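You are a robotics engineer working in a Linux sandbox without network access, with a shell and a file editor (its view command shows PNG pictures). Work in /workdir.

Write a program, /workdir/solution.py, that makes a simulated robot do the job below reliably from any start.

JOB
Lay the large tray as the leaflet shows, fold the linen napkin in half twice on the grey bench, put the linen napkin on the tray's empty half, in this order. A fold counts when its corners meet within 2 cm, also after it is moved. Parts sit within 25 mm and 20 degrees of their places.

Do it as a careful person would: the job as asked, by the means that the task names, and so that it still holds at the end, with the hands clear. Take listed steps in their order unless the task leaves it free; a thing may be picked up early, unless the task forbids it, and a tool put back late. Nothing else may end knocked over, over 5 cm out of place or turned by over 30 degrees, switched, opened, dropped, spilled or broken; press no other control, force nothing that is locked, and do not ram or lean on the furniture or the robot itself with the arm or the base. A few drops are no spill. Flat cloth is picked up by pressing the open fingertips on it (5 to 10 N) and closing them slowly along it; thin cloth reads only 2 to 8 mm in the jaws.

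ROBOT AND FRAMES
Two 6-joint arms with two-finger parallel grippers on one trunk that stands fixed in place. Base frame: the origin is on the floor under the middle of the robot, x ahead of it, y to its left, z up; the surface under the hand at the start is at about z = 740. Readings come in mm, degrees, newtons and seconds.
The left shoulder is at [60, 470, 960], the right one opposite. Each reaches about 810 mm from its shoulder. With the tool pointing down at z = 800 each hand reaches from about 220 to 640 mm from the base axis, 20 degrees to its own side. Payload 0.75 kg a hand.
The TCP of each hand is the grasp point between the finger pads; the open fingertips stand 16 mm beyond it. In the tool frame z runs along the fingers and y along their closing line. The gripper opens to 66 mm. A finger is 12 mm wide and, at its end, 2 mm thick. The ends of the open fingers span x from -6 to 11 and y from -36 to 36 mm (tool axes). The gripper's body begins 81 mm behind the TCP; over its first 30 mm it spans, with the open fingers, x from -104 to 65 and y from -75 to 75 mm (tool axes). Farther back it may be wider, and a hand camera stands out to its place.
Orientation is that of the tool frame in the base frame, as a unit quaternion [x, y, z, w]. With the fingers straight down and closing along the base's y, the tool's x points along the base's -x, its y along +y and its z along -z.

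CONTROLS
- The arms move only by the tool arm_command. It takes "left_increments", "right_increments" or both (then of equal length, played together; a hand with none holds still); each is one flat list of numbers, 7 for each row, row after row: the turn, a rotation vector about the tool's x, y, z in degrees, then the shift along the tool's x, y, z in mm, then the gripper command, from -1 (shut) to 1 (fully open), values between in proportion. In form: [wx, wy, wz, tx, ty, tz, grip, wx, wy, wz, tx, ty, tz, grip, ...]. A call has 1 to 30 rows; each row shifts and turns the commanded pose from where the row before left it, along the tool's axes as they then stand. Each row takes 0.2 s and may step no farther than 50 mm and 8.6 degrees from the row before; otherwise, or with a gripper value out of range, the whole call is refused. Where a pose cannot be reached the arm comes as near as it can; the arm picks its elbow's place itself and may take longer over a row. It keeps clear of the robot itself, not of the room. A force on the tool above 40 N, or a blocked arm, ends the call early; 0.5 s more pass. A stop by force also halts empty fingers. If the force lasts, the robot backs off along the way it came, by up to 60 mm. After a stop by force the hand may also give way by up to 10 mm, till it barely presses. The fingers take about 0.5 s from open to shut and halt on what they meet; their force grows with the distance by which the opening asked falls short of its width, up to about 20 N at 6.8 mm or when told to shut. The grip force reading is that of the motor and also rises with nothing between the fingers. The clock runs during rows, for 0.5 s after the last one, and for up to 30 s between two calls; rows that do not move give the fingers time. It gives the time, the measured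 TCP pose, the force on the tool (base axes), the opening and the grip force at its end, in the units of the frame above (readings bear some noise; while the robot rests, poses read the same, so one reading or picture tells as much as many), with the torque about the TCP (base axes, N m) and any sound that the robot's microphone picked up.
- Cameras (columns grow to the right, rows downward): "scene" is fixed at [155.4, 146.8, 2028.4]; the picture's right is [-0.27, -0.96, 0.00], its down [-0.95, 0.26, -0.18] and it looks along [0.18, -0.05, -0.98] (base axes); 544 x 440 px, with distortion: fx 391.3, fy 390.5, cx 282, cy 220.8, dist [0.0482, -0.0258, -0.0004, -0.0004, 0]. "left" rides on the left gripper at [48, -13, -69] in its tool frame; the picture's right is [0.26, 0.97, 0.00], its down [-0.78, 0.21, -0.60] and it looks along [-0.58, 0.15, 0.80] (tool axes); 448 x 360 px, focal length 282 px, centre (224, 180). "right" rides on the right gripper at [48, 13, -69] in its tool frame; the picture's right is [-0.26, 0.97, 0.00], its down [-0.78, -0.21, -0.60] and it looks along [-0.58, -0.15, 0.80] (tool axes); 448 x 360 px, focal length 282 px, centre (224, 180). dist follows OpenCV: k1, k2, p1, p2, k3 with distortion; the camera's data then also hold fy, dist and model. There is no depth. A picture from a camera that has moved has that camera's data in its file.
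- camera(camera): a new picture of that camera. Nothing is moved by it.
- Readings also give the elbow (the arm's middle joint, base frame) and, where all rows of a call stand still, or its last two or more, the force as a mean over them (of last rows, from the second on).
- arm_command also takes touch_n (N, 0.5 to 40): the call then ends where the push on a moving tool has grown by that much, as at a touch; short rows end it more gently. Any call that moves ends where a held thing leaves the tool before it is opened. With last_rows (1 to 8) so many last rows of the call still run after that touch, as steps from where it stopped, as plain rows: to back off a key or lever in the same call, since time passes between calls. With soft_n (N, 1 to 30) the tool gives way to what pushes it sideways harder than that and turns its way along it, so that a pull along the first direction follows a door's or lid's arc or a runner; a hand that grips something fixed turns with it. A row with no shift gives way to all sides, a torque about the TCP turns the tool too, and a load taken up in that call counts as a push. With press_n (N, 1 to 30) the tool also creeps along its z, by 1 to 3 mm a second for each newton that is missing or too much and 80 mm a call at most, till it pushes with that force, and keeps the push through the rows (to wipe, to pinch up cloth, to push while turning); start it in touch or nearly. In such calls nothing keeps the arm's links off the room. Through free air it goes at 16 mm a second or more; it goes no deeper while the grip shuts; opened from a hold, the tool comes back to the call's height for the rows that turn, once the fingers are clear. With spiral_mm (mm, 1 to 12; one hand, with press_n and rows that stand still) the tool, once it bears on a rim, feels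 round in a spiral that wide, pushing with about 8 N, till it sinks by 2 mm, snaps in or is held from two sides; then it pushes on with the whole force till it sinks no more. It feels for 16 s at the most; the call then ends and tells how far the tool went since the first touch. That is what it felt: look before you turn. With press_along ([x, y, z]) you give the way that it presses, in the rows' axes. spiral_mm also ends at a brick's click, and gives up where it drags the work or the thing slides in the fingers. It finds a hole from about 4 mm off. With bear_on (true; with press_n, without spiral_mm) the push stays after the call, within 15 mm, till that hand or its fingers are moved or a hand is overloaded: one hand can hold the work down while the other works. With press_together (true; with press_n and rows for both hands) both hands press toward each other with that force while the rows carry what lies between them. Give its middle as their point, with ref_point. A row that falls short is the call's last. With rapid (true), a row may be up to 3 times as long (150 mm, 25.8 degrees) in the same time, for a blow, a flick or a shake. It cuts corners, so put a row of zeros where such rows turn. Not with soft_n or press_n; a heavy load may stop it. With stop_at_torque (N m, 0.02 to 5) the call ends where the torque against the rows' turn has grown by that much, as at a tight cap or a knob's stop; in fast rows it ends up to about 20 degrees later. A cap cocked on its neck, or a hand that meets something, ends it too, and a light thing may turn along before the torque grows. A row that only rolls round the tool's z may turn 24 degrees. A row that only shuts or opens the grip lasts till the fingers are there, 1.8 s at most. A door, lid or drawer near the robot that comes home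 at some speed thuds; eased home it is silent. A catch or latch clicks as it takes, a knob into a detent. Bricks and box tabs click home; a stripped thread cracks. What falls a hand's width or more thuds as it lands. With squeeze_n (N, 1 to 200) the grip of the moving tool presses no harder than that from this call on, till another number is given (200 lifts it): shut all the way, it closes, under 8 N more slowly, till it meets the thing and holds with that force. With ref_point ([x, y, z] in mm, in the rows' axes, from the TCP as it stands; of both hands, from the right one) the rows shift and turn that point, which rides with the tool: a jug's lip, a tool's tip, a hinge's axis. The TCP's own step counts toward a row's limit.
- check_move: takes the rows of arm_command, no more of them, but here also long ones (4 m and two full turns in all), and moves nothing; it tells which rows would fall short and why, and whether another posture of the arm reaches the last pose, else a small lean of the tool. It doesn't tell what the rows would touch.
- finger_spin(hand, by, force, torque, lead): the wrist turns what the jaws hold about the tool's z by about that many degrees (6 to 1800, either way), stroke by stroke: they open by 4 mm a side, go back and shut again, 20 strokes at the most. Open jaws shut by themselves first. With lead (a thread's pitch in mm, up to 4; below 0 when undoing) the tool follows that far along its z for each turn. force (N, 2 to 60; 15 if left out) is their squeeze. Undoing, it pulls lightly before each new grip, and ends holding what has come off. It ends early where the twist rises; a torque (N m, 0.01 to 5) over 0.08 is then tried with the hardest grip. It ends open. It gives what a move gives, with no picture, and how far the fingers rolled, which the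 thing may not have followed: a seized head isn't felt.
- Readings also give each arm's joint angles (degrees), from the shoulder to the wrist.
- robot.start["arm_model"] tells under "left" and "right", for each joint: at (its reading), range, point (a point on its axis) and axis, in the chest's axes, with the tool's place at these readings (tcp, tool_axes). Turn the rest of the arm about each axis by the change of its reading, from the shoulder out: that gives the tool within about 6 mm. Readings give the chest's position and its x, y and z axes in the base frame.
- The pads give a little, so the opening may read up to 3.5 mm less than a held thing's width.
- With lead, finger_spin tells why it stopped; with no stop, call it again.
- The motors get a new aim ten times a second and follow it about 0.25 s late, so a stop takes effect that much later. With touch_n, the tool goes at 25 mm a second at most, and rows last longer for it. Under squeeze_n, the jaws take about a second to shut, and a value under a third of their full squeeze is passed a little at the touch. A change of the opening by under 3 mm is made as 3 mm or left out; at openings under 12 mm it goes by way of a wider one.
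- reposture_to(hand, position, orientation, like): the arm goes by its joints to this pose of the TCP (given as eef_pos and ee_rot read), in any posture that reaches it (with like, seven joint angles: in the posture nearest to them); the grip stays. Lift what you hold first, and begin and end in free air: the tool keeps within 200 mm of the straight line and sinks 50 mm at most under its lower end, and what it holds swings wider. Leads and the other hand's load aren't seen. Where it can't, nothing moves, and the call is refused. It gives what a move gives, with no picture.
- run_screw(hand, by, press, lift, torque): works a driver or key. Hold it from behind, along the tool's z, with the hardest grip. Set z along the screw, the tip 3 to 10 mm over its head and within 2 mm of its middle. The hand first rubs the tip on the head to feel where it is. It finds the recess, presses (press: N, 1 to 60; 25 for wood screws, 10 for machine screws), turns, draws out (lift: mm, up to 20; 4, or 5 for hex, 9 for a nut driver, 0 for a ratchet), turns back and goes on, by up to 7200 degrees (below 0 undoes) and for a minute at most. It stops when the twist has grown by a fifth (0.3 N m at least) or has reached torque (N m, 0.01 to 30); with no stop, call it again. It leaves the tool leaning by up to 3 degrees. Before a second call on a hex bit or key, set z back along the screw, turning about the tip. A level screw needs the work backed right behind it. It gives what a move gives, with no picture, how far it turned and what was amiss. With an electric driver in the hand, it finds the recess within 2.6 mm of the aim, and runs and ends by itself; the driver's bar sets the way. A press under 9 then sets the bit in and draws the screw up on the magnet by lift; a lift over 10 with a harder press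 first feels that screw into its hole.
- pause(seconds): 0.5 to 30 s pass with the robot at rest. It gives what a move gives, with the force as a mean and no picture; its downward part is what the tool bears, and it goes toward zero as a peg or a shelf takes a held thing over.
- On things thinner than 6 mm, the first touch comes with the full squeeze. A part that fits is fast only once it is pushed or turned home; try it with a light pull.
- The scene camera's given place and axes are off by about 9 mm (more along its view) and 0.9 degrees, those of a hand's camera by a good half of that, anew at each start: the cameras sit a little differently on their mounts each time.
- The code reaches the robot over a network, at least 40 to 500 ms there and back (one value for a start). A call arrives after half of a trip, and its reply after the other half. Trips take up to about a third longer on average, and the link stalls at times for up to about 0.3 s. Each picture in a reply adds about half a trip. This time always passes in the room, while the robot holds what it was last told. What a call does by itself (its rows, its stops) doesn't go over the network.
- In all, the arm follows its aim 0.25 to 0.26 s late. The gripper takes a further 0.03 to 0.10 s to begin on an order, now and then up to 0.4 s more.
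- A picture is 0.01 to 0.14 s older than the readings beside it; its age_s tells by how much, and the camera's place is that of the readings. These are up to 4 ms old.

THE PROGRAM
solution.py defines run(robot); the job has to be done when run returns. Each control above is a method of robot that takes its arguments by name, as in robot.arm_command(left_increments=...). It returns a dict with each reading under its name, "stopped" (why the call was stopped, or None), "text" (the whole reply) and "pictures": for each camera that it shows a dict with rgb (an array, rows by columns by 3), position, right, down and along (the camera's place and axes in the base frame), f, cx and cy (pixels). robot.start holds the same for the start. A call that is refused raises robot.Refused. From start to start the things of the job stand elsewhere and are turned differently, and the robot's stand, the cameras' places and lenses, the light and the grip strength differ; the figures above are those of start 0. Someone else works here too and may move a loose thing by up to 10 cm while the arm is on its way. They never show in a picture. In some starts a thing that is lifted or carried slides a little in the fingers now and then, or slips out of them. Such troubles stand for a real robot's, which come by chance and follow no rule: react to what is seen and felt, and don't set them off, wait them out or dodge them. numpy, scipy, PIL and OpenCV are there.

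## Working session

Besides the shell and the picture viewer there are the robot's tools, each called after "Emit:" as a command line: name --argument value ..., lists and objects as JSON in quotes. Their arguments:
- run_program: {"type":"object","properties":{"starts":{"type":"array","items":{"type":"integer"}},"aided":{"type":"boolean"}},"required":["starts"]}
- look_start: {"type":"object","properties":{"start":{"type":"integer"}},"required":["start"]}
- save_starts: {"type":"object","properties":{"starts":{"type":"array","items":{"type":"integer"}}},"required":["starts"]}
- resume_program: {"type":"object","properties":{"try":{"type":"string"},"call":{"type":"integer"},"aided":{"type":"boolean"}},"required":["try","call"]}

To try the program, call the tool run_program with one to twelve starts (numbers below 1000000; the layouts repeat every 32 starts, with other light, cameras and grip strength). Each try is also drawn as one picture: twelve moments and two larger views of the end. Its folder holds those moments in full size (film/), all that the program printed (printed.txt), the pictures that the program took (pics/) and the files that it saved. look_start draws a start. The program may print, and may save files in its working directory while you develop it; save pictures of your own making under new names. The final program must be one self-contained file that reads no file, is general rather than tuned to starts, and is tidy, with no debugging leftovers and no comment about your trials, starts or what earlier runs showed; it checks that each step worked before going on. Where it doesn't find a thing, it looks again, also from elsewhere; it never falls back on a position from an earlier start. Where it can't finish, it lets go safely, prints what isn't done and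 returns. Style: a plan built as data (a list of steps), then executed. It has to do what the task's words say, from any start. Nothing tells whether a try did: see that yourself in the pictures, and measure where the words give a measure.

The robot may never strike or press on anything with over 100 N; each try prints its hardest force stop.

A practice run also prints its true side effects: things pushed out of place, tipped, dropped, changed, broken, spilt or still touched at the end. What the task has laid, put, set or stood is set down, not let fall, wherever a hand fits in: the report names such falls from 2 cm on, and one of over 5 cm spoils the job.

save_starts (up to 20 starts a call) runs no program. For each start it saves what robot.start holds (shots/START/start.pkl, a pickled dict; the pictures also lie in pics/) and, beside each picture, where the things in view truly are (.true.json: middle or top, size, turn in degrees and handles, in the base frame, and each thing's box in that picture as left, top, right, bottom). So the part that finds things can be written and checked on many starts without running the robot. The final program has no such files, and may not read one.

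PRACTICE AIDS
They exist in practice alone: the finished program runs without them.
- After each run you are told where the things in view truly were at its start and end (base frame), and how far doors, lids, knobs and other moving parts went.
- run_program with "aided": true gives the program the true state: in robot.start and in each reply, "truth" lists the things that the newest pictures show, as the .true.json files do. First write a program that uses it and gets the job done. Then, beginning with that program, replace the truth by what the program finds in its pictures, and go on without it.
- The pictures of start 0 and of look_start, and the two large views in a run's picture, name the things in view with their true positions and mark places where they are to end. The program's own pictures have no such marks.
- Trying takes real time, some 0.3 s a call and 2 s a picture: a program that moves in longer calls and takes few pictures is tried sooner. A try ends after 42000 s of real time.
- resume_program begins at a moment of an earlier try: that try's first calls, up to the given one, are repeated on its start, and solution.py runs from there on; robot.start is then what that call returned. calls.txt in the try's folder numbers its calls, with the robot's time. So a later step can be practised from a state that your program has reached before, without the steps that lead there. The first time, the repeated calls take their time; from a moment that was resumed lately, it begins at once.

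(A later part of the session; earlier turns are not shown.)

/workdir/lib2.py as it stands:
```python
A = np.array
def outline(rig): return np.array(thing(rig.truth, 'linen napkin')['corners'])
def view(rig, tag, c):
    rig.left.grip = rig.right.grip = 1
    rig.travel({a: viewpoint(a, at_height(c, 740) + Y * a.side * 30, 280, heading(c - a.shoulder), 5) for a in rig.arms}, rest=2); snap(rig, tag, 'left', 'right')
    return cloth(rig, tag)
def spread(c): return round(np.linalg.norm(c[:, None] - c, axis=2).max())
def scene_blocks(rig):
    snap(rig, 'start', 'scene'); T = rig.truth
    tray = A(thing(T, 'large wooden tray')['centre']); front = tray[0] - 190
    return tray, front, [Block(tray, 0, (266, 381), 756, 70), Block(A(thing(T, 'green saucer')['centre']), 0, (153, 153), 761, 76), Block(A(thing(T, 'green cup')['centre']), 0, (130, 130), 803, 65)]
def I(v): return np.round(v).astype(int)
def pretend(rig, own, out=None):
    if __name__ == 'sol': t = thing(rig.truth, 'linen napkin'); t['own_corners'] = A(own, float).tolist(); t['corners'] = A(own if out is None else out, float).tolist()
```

Emit:
run_program --starts '[0,1,2,3,4,5,6,7,8,9,11,15]' --aided true

```text
start 0: the program ran to its end; ended at 222 s after 112 calls; force stops 0; side effects: none; picture: runs/028_start0/film.png
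truly, at the start (base frame, mm): green saucer middle [326.0, 265.0, 751.0], turned -85.0 degrees; green cup middle [639.0, 252.0, 771.0], turned 117.0 degrees; sugar sachet middle [566.0, -303.0, 781.0], turned -78.0 degrees; linen napkin middle [400.0, -50.0, 740.0], its own corners [[255.0, 85.0, 740.0], [265.0, -195.0, 740.0], [545.0, -185.0, 740.0], [535.0, 95.0, 740.0]], 100% lying open; grey bench top [560.0, -150.0, 740.0], turned -90.0 degrees; tray's empty half top [390.0, -332.0, 748.0], turned -90.0 degrees; microwave timer dial middle [550.0, 827.0, 1007.0], turned to 0.0 degrees (shut 0.0, open 300.0); large wooden tray middle [390.0, -415.0, 748.0], turned -90.0 degrees; sugar holder middle [566.0, -303.0, 752.0], turned -78.0 degrees; leaflet middle [737.0, -483.0, 873.0], turned -98.0 degrees
truly, at the end (base frame, mm): green saucer middle [421.0, -501.0, 759.0], turned -92.0 degrees; green cup middle [403.0, -505.0, 786.0], turned -175.0 degrees; sugar sachet middle [310.0, -500.0, 750.0], turned -1.0 degrees; linen napkin middle [402.0, -44.0, 740.0], its own corners [[255.0, 87.0, 740.0], [272.0, -193.0, 740.0], [551.0, -174.0, 740.0], [530.0, 104.0, 740.0]], 100% lying open; grey bench top [560.0, -150.0, 740.0], turned -90.0 degrees; tray's empty half top [390.0, -332.0, 748.0], turned -90.0 degrees; large wooden tray middle [390.0, -415.0, 748.0], turned -90.0 degrees
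truly, parts that move: microwave timer dial turns from 0 (shut) to 300 (open) degrees: 0 at the start, 0 to 0 on the way, 0 at the end

start 1: the program ran to its end; ended at 222 s after 103 calls; force stops 0; side effects: none; picture: runs/028_start1/film.png
truly, at the start (base frame, mm): green saucer middle [337.0, 254.0, 751.0], turned -117.0 degrees; green cup middle [594.0, 213.0, 771.0], turned 32.0 degrees; sugar sachet middle [635.0, -357.0, 781.0], turned -95.0 degrees; linen napkin middle [450.0, -50.0, 740.0], its own corners [[305.0, 85.0, 740.0], [315.0, -195.0, 740.0], [595.0, -185.0, 740.0], [585.0, 95.0, 740.0]], 100% lying open; grey bench top [610.0, -150.0, 740.0], turned -90.0 degrees; tray's empty half top [440.0, -332.0, 748.0], turned -90.0 degrees; microwave timer dial middle [600.0, 827.0, 1007.0], turned to 0.0 degrees (shut 0.0, open 300.0); microwave power dial middle [600.0, 827.0, 1104.0], turned to 180.0 degrees (shut 0.0, open 180.0); large wooden tray middle [440.0, -415.0, 748.0], turned -90.0 degrees; sugar holder middle [635.0, -357.0, 752.0], turned -95.0 degrees; leaflet middle [806.0, -377.0, 873.0], turned -96.0 degrees
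truly, at the end (base frame, mm): green saucer middle [471.0, -499.0, 759.0], turned -120.0 degrees; green cup middle [453.0, -510.0, 786.0], turned -156.0 degrees; sugar sachet middle [360.0, -499.0, 750.0], turned 0.0 degrees; linen napkin middle [452.0, -41.0, 740.0], its own corners [[304.0, 90.0, 740.0], [321.0, -190.0, 740.0], [600.0, -172.0, 740.0], [581.0, 107.0, 740.0]], 100% lying open; grey bench top [610.0, -150.0, 740.0], turned -90.0 degrees; tray's empty half top [440.0, -332.0, 748.0], turned -90.0 degrees; large wooden tray middle [440.0, -415.0, 748.0], turned -90.0 degrees
truly, parts that move: microwave timer dial turns from 0 (shut) to 300 (open) degrees: 0 at the start, 0 to 0 on the way, 0 at the end; microwave power dial turns from 0 (shut) to 180 (open) degrees: 180 at the start, 180 to 180 on the way, 180 at the end

start 2: the program ran to its end; ended at 234 s after 118 calls; force stops 0; side effects: none; picture: runs/028_start2/film.png
truly, at the start (base frame, mm): green saucer middle [366.0, 304.0, 751.0], turned -102.0 degrees; green cup middle [646.0, 289.0, 771.0], turned 149.0 degrees; sugar sachet middle [629.0, -267.0, 781.0], turned -84.0 degrees; linen napkin middle [450.0, 50.0, 740.0], its own corners [[305.0, 185.0, 740.0], [315.0, -95.0, 740.0], [595.0, -85.0, 740.0], [585.0, 195.0, 740.0]], 100% lying open; grey bench top [610.0, -50.0, 740.0], turned -90.0 degrees; tray's empty half top [440.0, -232.0, 748.0], turned -90.0 degrees; microwave timer dial middle [600.0, 927.0, 1007.0], turned to 0.0 degrees (shut 0.0, open 300.0); microwave power dial middle [600.0, 927.0, 1104.0], turned to 180.0 degrees (shut 0.0, open 180.0); brass finial middle [400.0, -1040.0, 775.0], turned -90.0 degrees
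truly, at the end (base frame, mm): green saucer middle [475.0, -398.0, 759.0], turned -120.0 degrees; green cup middle [467.0, -399.0, 787.0], turned -176.0 degrees; sugar sachet middle [364.0, -395.0, 750.0], turned 0.0 degrees; linen napkin middle [391.0, -15.0, 740.0], its own corners [[241.0, 112.0, 740.0], [269.0, -166.0, 740.0], [542.0, -138.0, 740.0], [518.0, 125.0, 740.0]], 98% lying open; grey bench top [610.0, -50.0, 740.0], turned -90.0 degrees; tray's empty half top [440.0, -232.0, 748.0], turned -90.0 degrees; large wooden tray middle [440.0, -315.0, 748.0], turned -90.0 degrees
truly, parts that move: microwave timer dial turns from 0 (shut) to 300 (open) degrees: 0 at the start, 0 to 0 on the way, 0 at the end; microwave power dial turns from 0 (shut) to 180 (open) degrees: 180 at the start, 180 to 180 on the way, 180 at the end

start 3: the program ran to its end; ended at 209 s after 116 calls; force stops 0; side effects: none; picture: runs/028_start3/film.png
truly, at the start (base frame, mm): green saucer middle [417.0, 437.0, 751.0], turned 99.0 degrees; green cup middle [656.0, 191.0, 771.0], turned 133.0 degrees; sugar sachet middle [572.0, -59.0, 781.0], turned -113.0 degrees; linen napkin middle [343.0, 234.0, 740.0], its own corners [[204.0, 375.0, 740.0], [202.0, 95.0, 740.0], [482.0, 93.0, 740.0], [484.0, 373.0, 740.0]], 100% lying open; grey bench top [560.0, 100.0, 740.0], turned -90.0 degrees; tray's empty half top [390.0, -82.0, 748.0], turned -90.0 degrees; large wooden tray middle [390.0, -165.0, 748.0], turned -90.0 degrees; sugar holder middle [572.0, -59.0, 752.0], turned -113.0 degrees; leaflet middle [756.0, -176.0, 873.0], turned -99.0 degrees
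truly, at the end (base frame, mm): green saucer middle [425.0, -250.0, 759.0], turned 90.0 degrees; green cup middle [415.0, -251.0, 787.0], turned 174.0 degrees; sugar sachet middle [314.0, -247.0, 750.0], turned 0.0 degrees; linen napkin middle [343.0, 234.0, 740.0], its own corners [[204.0, 375.0, 740.0], [202.0, 95.0, 740.0], [482.0, 93.0, 740.0], [484.0, 373.0, 740.0]], 100% lying open; grey bench top [560.0, 100.0, 740.0], turned -90.0 degrees; tray's empty half top [390.0, -81.0, 748.0], turned -90.0 degrees

start 4: the program ran to its end; ended at 522 s after 233 calls; force stops 0; side effects: none; picture: runs/028_start4/film.png
truly, at the start (base frame, mm): green saucer middle [359.0, 208.0, 751.0], turned -117.0 degrees; green cup middle [550.0, 223.0, 771.0], turned -72.0 degrees; sugar sachet middle [649.0, -346.0, 781.0], turned -92.0 degrees; linen napkin middle [481.0, -106.0, 740.0], its own corners [[335.0, 28.0, 740.0], [347.0, -252.0, 740.0], [627.0, -240.0, 740.0], [615.0, 40.0, 740.0]], 100% lying open; grey bench top [610.0, -200.0, 740.0], turned -90.0 degrees; tray's empty half top [440.0, -382.0, 748.0], turned -90.0 degrees; large wooden tray middle [440.0, -465.0, 748.0], turned -90.0 degrees
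truly, at the end (base frame, mm): green saucer middle [463.0, -550.0, 759.0], turned -120.0 degrees; green cup middle [440.0, -554.0, 788.0], turned 169.0 degrees; sugar sachet middle [429.0, 0.0, 743.0], turned -152.0 degrees; linen napkin middle [439.0, -126.0, 740.0], its own corners [[326.0, 35.0, 740.0], [279.0, -241.0, 740.0], [555.0, -286.0, 740.0], [598.0, -10.0, 740.0]], 100% lying open; grey bench top [610.0, -200.0, 740.0], turned -90.0 degrees; tray's empty half top [440.0, -383.0, 748.0], turned -90.0 degrees; large wooden tray middle [440.0, -466.0, 748.0], turned -90.0 degrees

start 5: the program ran to its end; ended at 231 s after 101 calls; force stops 0; side effects: none; picture: runs/028_start5/film.png
truly, at the start (base frame, mm): green saucer middle [366.0, 334.0, 751.0], turned 16.0 degrees; green cup middle [634.0, 200.0, 771.0], turned 46.0 degrees; sugar sachet middle [581.0, -113.0, 781.0], turned -66.0 degrees; linen napkin middle [400.0, 0.0, 740.0], its own corners [[255.0, 135.0, 740.0], [265.0, -145.0, 740.0], [545.0, -135.0, 740.0], [535.0, 145.0, 740.0]], 100% lying open; grey bench top [560.0, -100.0, 740.0], turned -90.0 degrees; tray's empty half top [390.0, -282.0, 748.0], turned -90.0 degrees; large wooden tray middle [390.0, -365.0, 748.0], turned -90.0 degrees; microwave timer dial middle [550.0, 877.0, 1007.0], turned to 0.0 degrees (shut 0.0, open 300.0); sugar holder middle [581.0, -113.0, 752.0], turned -66.0 degrees
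truly, at the end (base frame, mm): green saucer middle [427.0, -448.0, 759.0], turned 1.0 degrees; green cup middle [409.0, -452.0, 786.0], turned -156.0 degrees; sugar sachet middle [308.0, -448.0, 750.0], turned 0.0 degrees; linen napkin middle [397.0, 7.0, 740.0], its own corners [[254.0, 142.0, 740.0], [264.0, -138.0, 740.0], [544.0, -126.0, 740.0], [524.0, 154.0, 740.0]], 100% lying open; grey bench top [560.0, -100.0, 740.0], turned -90.0 degrees; tray's empty half top [390.0, -282.0, 748.0], turned -90.0 degrees; large wooden tray middle [390.0, -365.0, 748.0], turned -90.0 degrees
truly, parts that move: microwave timer dial turns from 0 (shut) to 300 (open) degrees: 0 at the start, 0 to 0 on the way, 0 at the end

start 6: the program ran to its end; ended at 255 s after 119 calls; force stops 0; side effects: none; picture: runs/028_start6/film.png
truly, at the start (base frame, mm): green saucer middle [328.0, 146.0, 751.0], turned 71.0 degrees; green cup middle [638.0, 180.0, 771.0], turned -68.0 degrees; sugar sachet middle [625.0, -276.0, 781.0], turned -76.0 degrees; linen napkin middle [450.0, -100.0, 740.0], its own corners [[305.0, 35.0, 740.0], [315.0, -245.0, 740.0], [595.0, -235.0, 740.0], [585.0, 45.0, 740.0]], 100% lying open; grey bench top [610.0, -200.0, 740.0], turned -90.0 degrees; tray's empty half top [440.0, -382.0, 748.0], turned -90.0 degrees; large wooden tray middle [440.0, -465.0, 748.0], turned -90.0 degrees; sugar holder middle [625.0, -276.0, 752.0], turned -76.0 degrees
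truly, at the end (base frame, mm): green saucer middle [468.0, -550.0, 759.0], turned 60.0 degrees; green cup middle [445.0, -549.0, 788.0], turned 175.0 degrees; sugar sachet middle [353.0, -547.0, 750.0], turned -179.0 degrees; linen napkin middle [447.0, -94.0, 740.0], its own corners [[311.0, 45.0, 740.0], [310.0, -235.0, 740.0], [590.0, -229.0, 740.0], [578.0, 50.0, 740.0]], 100% lying open; grey bench top [610.0, -200.0, 740.0], turned -90.0 degrees; tray's empty half top [439.0, -383.0, 748.0], turned -90.0 degrees; large wooden tray middle [439.0, -466.0, 748.0], turned -90.0 degrees

start 7: the program ran to its end; ended at 312 s after 155 calls; force stops 0; side effects: none; picture: runs/028_start7/film.png
truly, at the start (base frame, mm): green saucer middle [338.0, 184.0, 751.0], turned -86.0 degrees; green cup middle [524.0, 92.0, 771.0], turned -37.0 degrees; sugar sachet middle [629.0, -354.0, 781.0], turned -80.0 degrees; linen napkin middle [450.0, -150.0, 740.0], its own corners [[305.0, -15.0, 740.0], [315.0, -295.0, 740.0], [595.0, -285.0, 740.0], [585.0, -5.0, 740.0]], 100% lying open; grey bench top [610.0, -250.0, 740.0], turned -90.0 degrees; tray's empty half top [440.0, -432.0, 748.0], turned -90.0 degrees; large wooden tray middle [440.0, -515.0, 748.0], turned -90.0 degrees; sugar holder middle [629.0, -354.0, 752.0], turned -80.0 degrees
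truly, at the end (base frame, mm): green saucer middle [474.0, -599.0, 759.0], turned -90.0 degrees; green cup middle [460.0, -600.0, 786.0], turned -178.0 degrees; sugar sachet middle [366.0, -598.0, 750.0], turned 179.0 degrees; linen napkin middle [337.0, -370.0, 756.0], its own corners [[240.0, -397.0, 751.0], [375.0, -346.0, 740.0], [435.0, -232.0, 740.0], [231.0, -377.0, 770.0]], 39% lying open; grey bench top [610.0, -250.0, 740.0], turned -90.0 degrees; tray's empty half top [440.0, -432.0, 748.0], turned -90.0 degrees; large wooden tray middle [440.0, -515.0, 748.0], turned -90.0 degrees

start 8: the program ran to its end; ended at 238 s after 119 calls; force stops 0; side effects: none; picture: runs/028_start8/film.png
truly, at the start (base frame, mm): green saucer middle [335.0, 175.0, 751.0], turned 176.0 degrees; green cup middle [521.0, 274.0, 771.0], turned 164.0 degrees; sugar sachet middle [624.0, -261.0, 781.0], turned -106.0 degrees; linen napkin middle [450.0, -50.0, 740.0], its own corners [[305.0, 85.0, 740.0], [315.0, -195.0, 740.0], [595.0, -185.0, 740.0], [585.0, 95.0, 740.0]], 100% lying open; grey bench top [610.0, -150.0, 740.0], turned -90.0 degrees; tray's empty half top [440.0, -332.0, 748.0], turned -90.0 degrees; large wooden tray middle [440.0, -415.0, 748.0], turned -90.0 degrees; sugar holder middle [624.0, -261.0, 752.0], turned -106.0 degrees; leaflet middle [813.0, -317.0, 873.0], turned -84.0 degrees
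truly, at the end (base frame, mm): green saucer middle [475.0, -501.0, 759.0], turned 179.0 degrees; green cup middle [467.0, -498.0, 787.0], turned -178.0 degrees; sugar sachet middle [363.0, -497.0, 750.0], turned 0.0 degrees; linen napkin middle [449.0, -51.0, 740.0], its own corners [[305.0, 84.0, 740.0], [314.0, -196.0, 740.0], [594.0, -186.0, 740.0], [584.0, 94.0, 740.0]], 100% lying open; grey bench top [610.0, -150.0, 740.0], turned -90.0 degrees; tray's empty half top [440.0, -332.0, 748.0], turned -90.0 degrees; large wooden tray middle [440.0, -415.0, 748.0], turned -90.0 degrees

start 9: the program ran to its end; ended at 538 s after 234 calls; force stops 0; side effects: none; picture: runs/028_start9/film.png
truly, at the start (base frame, mm): green saucer middle [356.0, 323.0, 751.0], turned -86.0 degrees; green cup middle [665.0, 180.0, 771.0], turned -74.0 degrees; sugar sachet middle [629.0, -223.0, 781.0], turned -75.0 degrees; linen napkin middle [442.0, 42.0, 740.0], its own corners [[290.0, 168.0, 740.0], [316.0, -110.0, 740.0], [594.0, -84.0, 740.0], [568.0, 194.0, 740.0]], 100% lying open; grey bench top [610.0, -50.0, 740.0], turned -90.0 degrees; tray's empty half top [440.0, -232.0, 748.0], turned -90.0 degrees
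truly, at the end (base frame, mm): green saucer middle [465.0, -401.0, 759.0], turned -84.0 degrees; green cup middle [445.0, -404.0, 786.0], turned 180.0 degrees; sugar sachet middle [424.0, -1.0, 743.0], turned 166.0 degrees; linen napkin middle [423.0, 57.0, 741.0], its own corners [[264.0, 172.0, 740.0], [314.0, -98.0, 740.0], [574.0, -65.0, 740.0], [541.0, 213.0, 740.0]], 98% lying open; grey bench top [610.0, -50.0, 740.0], turned -90.0 degrees; tray's empty half top [440.0, -232.0, 748.0], turned -90.0 degrees; large wooden tray middle [440.0, -315.0, 748.0], turned -90.0 degrees

start 11: the program ran to its end; ended at 196 s after 101 calls; force stops 0; side effects: none; picture: runs/028_start11/film.png
truly, at the start (base frame, mm): green saucer middle [400.0, 396.0, 751.0], turned -84.0 degrees; green cup middle [582.0, 274.0, 771.0], turned -81.0 degrees; sugar sachet middle [566.0, -218.0, 781.0], turned -94.0 degrees; linen napkin middle [386.0, 16.0, 740.0], its own corners [[239.0, 148.0, 740.0], [254.0, -131.0, 740.0], [533.0, -116.0, 740.0], [518.0, 163.0, 740.0]], 100% lying open; grey bench top [560.0, -100.0, 740.0], turned -90.0 degrees; tray's empty half top [390.0, -282.0, 748.0], turned -90.0 degrees; sugar holder middle [566.0, -218.0, 752.0], turned -94.0 degrees; large wooden tray middle [390.0, -365.0, 748.0], turned -90.0 degrees; leaflet middle [733.0, -239.0, 873.0], turned -95.0 degrees
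truly, at the end (base frame, mm): green saucer middle [421.0, -449.0, 759.0], turned -93.0 degrees; green cup middle [405.0, -455.0, 786.0], turned -161.0 degrees; sugar sachet middle [308.0, -449.0, 750.0], turned -1.0 degrees; linen napkin middle [382.0, 19.0, 740.0], its own corners [[234.0, 149.0, 740.0], [254.0, -130.0, 740.0], [529.0, -111.0, 740.0], [512.0, 166.0, 740.0]], 100% lying open; grey bench top [560.0, -100.0, 740.0], turned -90.0 degrees; tray's empty half top [389.0, -282.0, 748.0], turned -90.0 degrees; large wooden tray middle [389.0, -365.0, 748.0], turned -90.0 degrees

start 15: the program ran to its end; ended at 299 s after 136 calls; force stops 0; side effects: none; picture: runs/028_start15/film.png
truly, at the start (base frame, mm): green saucer middle [418.0, 281.0, 751.0], turned 174.0 degrees; green cup middle [701.0, 187.0, 771.0], turned 86.0 degrees; sugar sachet middle [621.0, -116.0, 781.0], turned -87.0 degrees; linen napkin middle [450.0, 50.0, 740.0], its own corners [[305.0, 185.0, 740.0], [315.0, -95.0, 740.0], [595.0, -85.0, 740.0], [585.0, 195.0, 740.0]], 100% lying open; grey bench top [610.0, -50.0, 740.0], turned -90.0 degrees; tray's empty half top [440.0, -232.0, 748.0], turned -90.0 degrees; brass finial middle [450.0, -1040.0, 775.0], turned -90.0 degrees
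truly, at the end (base frame, mm): green saucer middle [501.0, -512.0, 766.0], turned -177.0 degrees; green cup middle [450.0, -405.0, 779.0], turned -180.0 degrees; sugar sachet middle [360.0, -393.0, 750.0], turned 0.0 degrees; linen napkin middle [343.0, 39.0, 738.0], its own corners [[237.0, 206.0, 740.0], [219.0, -66.0, 681.0], [448.0, -128.0, 740.0], [509.0, 141.0, 740.0]], 96% lying open; grey bench top [610.0, -50.0, 740.0], turned -90.0 degrees; tray's empty half top [451.0, -269.0, 748.0], turned -90.0 degrees; large wooden tray middle [451.0, -352.0, 748.0], turned -90.0 degrees
```

```bash
cd /workdir
for n in 0 1 15; do echo == $n; grep -vE '^pic|^CAL|^calib' runs/028_start$n/notes.txt | sed -E 's/ lag .* F / F /' | tr -s ' ' | cut -c1-170; done
```

```text
== 0
unseen leaflet
unseen sugar holder
bring saucer [326. 265. 740.] -85.0 goal [ 423. -503. 748.] off 774.1 0.0
plan saucer left [430. 0. 740.] -85.0 ease 10.29 tool [-0.13, -0.75, -0.64] [-0.13, -0.75, -0.64]
REL shut [[325.0, 261.0, 753.0], -85.0, 3, [737.0, 769.0]]
shut l t=29.0 pos [338.4 330.7 765.2] F [3.2 1.3 2.8] w 6.7 g 19.9 stop None
REL over [[425.0, 0.0, 787.0], -83.0, 3, [770.0, 803.0]]
over l t=36.5 pos [439.4 72.8 796.7] F [-9.6 6.1 3.6] w 5.1 g 20.3 stop None
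REL down [[430.0, -8.0, 755.0], -84.0, 7, [736.0, 775.0]]
down l t=38.9 pos [444.1 63.4 771.9] F [-8.8 7.2 6. ] w 5.8 g 20.0 stop None
bring saucer [431. 1. 740.] -84.0 goal [ 423. -503. 748.] off 504.06 0.0
plan saucer right [ 423. -503. 748.] 270 ease 8.73 tool [-0.08, 0.76, -0.64] [0.0, 0.77, -0.64]
REL shut [[432.0, 6.0, 753.0], -85.0, 3, [736.0, 770.0]]
shut r t=70.0 pos [439.2 -63.3 765.1] F [-6.1 -4.6 4.5] w 6.1 g 20.0 stop None
REL over [[424.0, -495.0, 800.0], -94.0, 4, [783.0, 817.0]]
over r t=77.5 pos [ 422.2 -566.5 806.7] F [-6.6 5.6 2.6] w 4.8 g 19.8 stop None
REL down [[422.0, -500.0, 762.0], -93.0, 5, [743.0, 781.0]]
down r t=80.1 pos [ 422. -569.7 776. ] F [ 6.6 -6.4 -3.7] w 5.8 g 19.5 stop None
bring saucer [ 421. -501. 748.] -92.0 goal [ 423. -503. 748.] off 2.83 0.0
RESULT saucer 90.7
bring cup [646.5 237.3 740. ] 117.0 goal [ 421. -501. 752.] off 771.97 63.0
plan cup left [430. 0. 740.] 117.0 ease 20.41 tool [0.21, -0.07, -0.97] [0.21, -0.07, -0.97]
REL shut [[733.0, 255.0, 771.0], 110.0, 0, [740.0, 803.0]]
shut l t=107.5 pos [602. 251.3 795.6] F [-9.3 3.6 2.5] w 0.0 g 16.0 stop None
bring cup [738.6 239.5 740. ] 110.0 goal [ 421. -501. 752.] off 805.75 70.0
plan cup left [430. 0. 740.] 110.0 ease 8.77 tool [0.49, -0.38, -0.79] [0.49, -0.38, -0.79]
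REL shut [[735.0, 252.0, 772.0], 106.0, 2, [739.0, 806.0]]
shut l t=125.2 pos [700.2 211.5 795.9] F [-18.6 6.1 3.1] w 6.4 g 20.3 stop None
REL over [[429.0, 22.0, 799.0], 107.0, 2, [765.0, 833.0]]
over l t=132.6 pos [395.6 -21.8 820.5] F [-4.3 10.2 -0.1] w 6.4 g 20.1 stop None
REL down [[424.0, 13.0, 775.0], 106.0, 2, [741.0, 808.0]]
down l t=134.6 pos [390.4 -29.5 797.2] F [-4.4 7.8 1.6] w 6.4 g 20.0 stop None
bring cup [430.5 -2.9 740. ] 106.0 goal [ 421. -501. 752.] off 498.23 74.0
plan cup right [ 421. -501. 752.] 180.0 ease 9.52 tool [0.22, 0.0, -0.97] [0.06, 0.22, -0.97]
REL shut [[428.0, 13.0, 772.0], 106.0, 1, [739.0, 804.0]]
shut r t=160.6 pos [383.6 -2.7 793.8] F [ -7.7 -12.2 1.8] w 4.5 g 20.7 stop None
REL over [[401.0, -497.0, 812.0], -180.0, 2, [778.0, 846.0]]
over r t=170.5 pos [ 407.1 -542. 832.7] F [-8.1 3.5 -0.8] w 4.5 g 20.0 stop None
REL down [[401.0, -503.0, 787.0], -180.0, 1, [754.0, 820.0]]
down r t=172.6 pos [ 407.6 -547. 808.4] F [ 0.7 -0.7 5.3] w 4.5 g 20.1 stop None
bring cup [ 417.5 -502. 755. ] -180.0 goal [ 421. -501. 752.] off 3.64 0.0
RESULT cup 180.5
bring sugar sachet [ 566. -303. 740.] 12.0 goal [ 309. -499. 748.] off 323.21 78.0
plan sugar sachet right [ 309. -499. 748.] 90.0 ease 1.81 tool [0.41, 0.09, -0.91] [-0.0, -0.57, -0.82]
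REL shut [[568.0, -307.0, 781.0], -78.0, 90, [745.0, 817.0]]
shut r t=194.7 pos [ 563.7 -304.7 812.9] F [-6.8 -1.9 2.8] w 49.6 g 3.2 stop None
REL over [[309.0, -494.0, 791.0], -1.0, 32, [769.0, 812.0]]
over r t=202.0 pos [ 309.9 -468.4 811.1] F [ 5.4 4.2 -5.3] w 49.6 g 3.7 stop None
REL down [[310.0, -501.0, 754.0], -1.0, 5, [748.0, 760.0]]
down r t=204.6 pos [ 311.1 -471.4 765.1] F [-5.5 -0.9 5.4] w 49.6 g 3.7 stop None
bring sugar sachet [ 310. -500. 748.] 89.0 goal [ 309. -499. 748.] off 1.41 1.0
RESULT sugar sachet 214.4
REL final [[310.0, -500.0, 750.0], -1.0, 0, [748.0, 753.0]]
== 1
unseen leaflet
unseen sugar holder
bring saucer [337. 254. 740.] -117.0 goal [ 473. -503. 748.] off 769.12 0.0
plan saucer left [430. 0. 740.] -117.0 ease 10.29 tool [-0.16, -0.75, -0.64] [-0.16, -0.75, -0.64]
REL shut [[336.0, 249.0, 753.0], -116.0, 4, [736.0, 770.0]]
shut l t=29.6 pos [349.2 318.9 764.8] F [3.4 1.1 2.8] w 5.6 g 23.2 stop None
REL over [[431.0, -1.0, 789.0], -116.0, 2, [775.0, 803.0]]
over l t=37.4 pos [443.8 71.1 796.7] F [-9.5 5.2 3.3] w 4.5 g 23.1 stop None
REL down [[434.0, -6.0, 755.0], -116.0, 6, [734.0, 777.0]]
down l t=40.0 pos [447.2 63.4 770.8] F [-8.6 6.5 5.3] w 5.0 g 22.9 stop None
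bring saucer [435. 3. 740.] -115.0 goal [ 473. -503. 748.] off 507.42 0.0
plan saucer right [ 473. -503. 748.] 240 ease 8.73 tool [-0.07, 0.76, -0.64] [0.0, 0.77, -0.64]
REL shut [[435.0, 8.0, 753.0], -116.0, 3, [738.0, 768.0]]
shut r t=71.4 pos [441.7 -61.9 766.3] F [-7.5 -5. 5. ] w 5.2 g 22.8 stop None
REL over [[470.0, -495.0, 800.0], -121.0, 3, [784.0, 816.0]]
over r t=79.3 pos [ 471.3 -567.4 804.8] F [-7.4 6. 2.5] w 4.6 g 23.2 stop None
REL down [[471.0, -499.0, 761.0], -120.0, 3, [746.0, 775.0]]
down r t=82.1 pos [ 472.8 -570.4 773.3] F [ 8.3 -6.7 -4.3] w 5.0 g 23.1 stop None
bring saucer [ 471. -499. 748.] -120.0 goal [ 473. -503. 748.] off 4.47 0.0
RESULT saucer 93.0
bring cup [580. 204.3 740. ] 32.0 goal [ 471. -499. 752.] off 711.65 148.0
plan cup left [430. 0. 740.] 32.0 ease 11.75 tool [-0.05, -0.22, -0.97] [-0.05, -0.22, -0.97]
REL shut [[590.0, 209.0, 772.0], 27.0, 2, [738.0, 806.0]]
shut l t=110.1 pos [589.8 249.1 792.9] F [ 5.5 -0.8 5.3] w 4.6 g 22.9 stop None
REL over [[443.0, 10.0, 801.0], 27.0, 1, [768.0, 834.0]]
over l t=115.5 pos [442.4 49.7 823.6] F [-12.8 12.1 -1. ] w 4.6 g 23.0 stop None
REL down [[440.0, 6.0, 772.0], 27.0, 1, [739.0, 805.0]]
down l t=117.9 pos [439.9 45.4 794.4] F [ 1.8 -1.3 2.1] w 4.6 g 22.8 stop None
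bring cup [425.2 -1.2 740. ] 26.0 goal [ 471. -499. 752.] off 499.87 154.0
plan cup right [ 471. -499. 752.] 180.0 ease 9.52 tool [0.17, 0.15, -0.97] [-0.22, -0.06, -0.97]
REL shut [[439.0, 9.0, 773.0], 30.0, 1, [739.0, 806.0]]
shut r t=144.7 pos [390.4 -32.9 794.4] F [-6.8 -9.2 1.5] w 3.6 g 22.9 stop None
REL over [[456.0, -500.0, 811.0], -176.0, 2, [776.0, 845.0]]
over r t=155.4 pos [ 517.2 -481.1 831.5] F [-5.9 0.8 -1.1] w 3.6 g 23.7 stop None
REL down [[454.0, -506.0, 788.0], -177.0, 2, [754.0, 822.0]]
down r t=157.5 pos [ 515.2 -487.1 808.8] F [1.3 0.8 3.1] w 3.6 g 22.9 stop None
bring cup [ 470.5 -503.8 755. ] -176.0 goal [ 471. -499. 752.] off 4.88 4.0
RESULT cup 168.3
bring sugar sachet [ 635. -357. 740.] -5.0 goal [ 359. -499. 748.] off 310.39 85.0
plan sugar sachet right [ 359. -499. 748.] 90.0 ease 2.3 tool [0.57, -0.05, -0.82] [-0.0, -0.57, -0.82]
REL shut [[635.0, -358.0, 781.0], -95.0, 90, [745.0, 817.0]]
shut r t=185.6 pos [ 630.3 -356.2 811.2] F [-8.3 -2.4 2.5] w 49.6 g 6.2 stop None
REL over [[362.0, -499.0, 797.0], 1.0, 21, [782.0, 812.0]]
over r t=201.8 pos [ 361.4 -470.9 811.4] F [-6.4 -2.3 2. ] w 49.6 g 6.4 stop None
REL down [[360.0, -500.0, 757.0], 0.0, 10, [748.0, 765.0]]
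down r t=204.6 pos [ 359.8 -470.7 766.5] F [-6.6 -1.9 8.5] w 49.6 g 6.4 stop None
bring sugar sachet [ 360. -499. 748.] 90.0 goal [ 359. -499. 748.] off 1.0 0.0
RESULT sugar sachet 213.8
REL final [[360.0, -499.0, 750.0], 0.0, 0, [748.0, 753.0]]
== 15
unseen leaflet
unseen leaflet
unseen sugar holder
unseen sugar holder
bring saucer [418. 281. 740.] 174.0 goal [ 473. -403. 748.] off 686.21 0.0
plan saucer left [410. 20. 740.] 174.0 ease 10.29 tool [-0.08, -0.76, -0.64] [-0.08, -0.76, -0.64]
REL shut [[418.0, 276.0, 754.0], 175.0, 5, [734.0, 775.0]]
shut l t=82.0 pos [424.1 346.8 766.3] F [ 3.6 0.9 -0.9] w 5.7 g 30.8 stop None
REL over [[410.0, 22.0, 793.0], 176.0, 4, [774.0, 812.0]]
over l t=87.5 pos [415.9 92. 800. ] F [-6.3 4.3 1.3] w 4.3 g 31.3 stop None
REL down [[416.0, 15.0, 757.0], 177.0, 10, [731.0, 784.0]]
down l t=90.3 pos [421. 82.9 773.6] F [-6.3 5.7 6.8] w 4.8 g 30.7 stop None
bring saucer [415. 28. 740.] 178.0 goal [ 473. -403. 748.] off 434.89 0.0
plan saucer right [ 473. -403. 748.] 180 ease 7.67 tool [-0.15, 0.65, -0.74] [-0.17, 0.65, -0.74]
REL shut [[414.0, 33.0, 752.0], 178.0, 2, [738.0, 767.0]]
shut r t=122.6 pos [430.9 -33.2 766.1] F [-8.4 -6.8 4.6] w 7.1 g 31.2 stop None
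REL over [[465.0, -389.0, 800.0], 180.0, 2, [787.0, 813.0]]
over r t=131.2 pos [ 488.7 -464.3 808.5] F [-11.6 4.2 2.2] w 4.2 g 30.9 stop None
REL down [[464.0, -393.0, 759.0], -179.0, 1, [747.0, 771.0]]
down r t=134.8 pos [ 489.6 -465. 775. ] F [11.1 -4.7 -2.7] w 5.5 g 30.8 stop None
bring saucer [ 464. -393. 748.] -179.0 goal [ 473. -403. 748.] off 13.45 0.0
plan saucer right [ 473. -403. 748.] 180 ease 14.29 tool [0.19, 0.74, -0.64] [0.2, 0.74, -0.64]
REL shut [[465.0, -389.0, 760.0], -179.0, 2, [745.0, 775.0]]
shut r t=157.3 pos [ 448.8 -458.3 772.7] F [ 4.4 -3. -0.4] w 5.3 g 31.3 stop None
REL over [[471.0, -402.0, 806.0], 179.0, 2, [792.0, 819.0]]
over r t=162.8 pos [ 454.4 -468.8 811.6] F [-4.3 1.7 0.9] w 4.6 g 30.9 stop None
REL down [[472.0, -403.0, 763.0], 180.0, 6, [741.0, 785.0]]
down r t=165.5 pos [ 456.8 -468.2 776.9] F [ 5.1 -4.6 -3.4] w 5.2 g 31.1 stop None
bring saucer [ 471. -404. 748.] -180.0 goal [ 473. -403. 748.] off 2.24 0.0
RESULT saucer 175.1
bring cup [699.8 170.5 740. ] 86.0 goal [ 471. -404. 752.] off 618.44 94.0
plan cup left [410. 20. 740.] 86.0 ease 11.1 tool [0.52, -0.32, -0.79] [0.52, -0.32, -0.79]
REL shut [[709.0, 184.0, 775.0], 78.0, 6, [735.0, 815.0]]
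shut l t=194.9 pos [665.1 139. 792.2] F [-13.9 8.5 2.2] w 4.3 g 31.4 stop None
REL over [[424.0, 37.0, 772.0], 75.0, 1, [740.0, 805.0]]
over l t=202.6 pos [374.4 -6.9 816.8] F [ 5.2 -7.5 -6.9] w 3.4 g 30.6 stop None
REL down [[427.0, 29.0, 774.0], 75.0, 4, [737.0, 812.0]]
down l t=205.1 pos [375.4 -15.9 813.3] F [-4.6 6.6 9.9] w 3.4 g 31.3 stop None
bring cup [409.5 14.9 740. ] 59.0 goal [ 471. -404. 752.] off 423.35 121.0
plan cup right [ 471. -404. 752.] 180.0 ease 9.52 tool [0.22, -0.0, -0.97] [-0.11, 0.19, -0.97]
REL shut [[422.0, 29.0, 772.0], 60.0, 1, [739.0, 805.0]]
shut r t=232.7 pos [362.9 17.7 795.7] F [-3.5 -6.2 2. ] w 4.5 g 31.4 stop None
REL over [[447.0, -392.0, 801.0], 179.0, 4, [764.0, 839.0]]
over r t=243.6 pos [ 492.6 -434.7 833.4] F [-12.6 3.8 -0.1] w 4.2 g 31.8 stop None
REL down [[451.0, -406.0, 782.0], 180.0, 4, [745.0, 818.0]]
down r t=246.2 pos [ 496.1 -448.2 814.5] F [-3.1 1.7 13.1] w 4.2 g 30.9 stop None
bring cup [ 466.5 -405. 748. ] -180.0 goal [ 471. -404. 752.] off 4.61 0.0
RESULT cup 255.4
bring sugar sachet [ 621. -116. 740.] 3.0 goal [ 359. -399. 748.] off 385.66 87.0
plan sugar sachet right [ 359. -399. 748.] 90.0 ease 2.4 tool [0.57, 0.03, -0.82] [-0.0, -0.57, -0.82]
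REL shut [[622.0, -120.0, 781.0], -88.0, 90, [745.0, 817.0]]
shut r t=270.9 pos [ 616. -115.8 811. ] F [-7.6 -5.5 2.4] w 49.7 g 4.5 stop None
REL over [[358.0, -388.0, 784.0], 0.0, 67, [749.0, 818.0]]
over r t=278.6 pos [ 358.7 -369.9 811.1] F [ 6.1 5. -5.2] w 49.7 g 4.5 stop None
REL down [[360.0, -395.0, 760.0], 0.0, 15, [748.0, 772.0]]
down r t=281.6 pos [ 361.1 -370.9 768.1] F [-5.1 -2.9 5. ] w 49.7 g 4.7 stop None
bring sugar sachet [ 360. -393. 748.] 90.0 goal [ 359. -399. 748.] off 6.08 0.0
RESULT sugar sachet 291.2
REL final [[360.0, -393.0, 750.0], 0.0, 0, [748.0, 753.0]]
```

```bash
cd /workdir && ls && wc -l src/*.py exp.py lib2.py
```

```text
an1.py
an10.py
an2.py
an3.py
an4.py
an5.py
an6.py
an7.py
an8.py
an9.py
cache.py
cal.json
cam.py
crop.py
dry.py
dv.py
exp.py
exp16.py
exp22.py
exp23.py
exp24.py
exp26.py
exp27.py
fake.py
fk.py
lay.py
lib0.py
lib1.py
lib2.py
lib2_old.py
mk.sh
nt.sh
pics
pre.py
res.sh
runs
sheet.py
shots
solution.py
src
src_027
start0
t1.py
t10.py
t11.py
t2.py
t3.py
t4.py
t5.py
t6.py
t7.py
t8.py
t9.py
tmp
vw.py
  359 src/a_base.py
   86 src/b_see.py
   55 src/c_cal.py
  159 src/d_cloth.py
  203 src/e_dishes.py
   49 src/f_table.py
   58 src/y_dev.py
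   36 exp.py
   14 lib2.py
 1019 total
```

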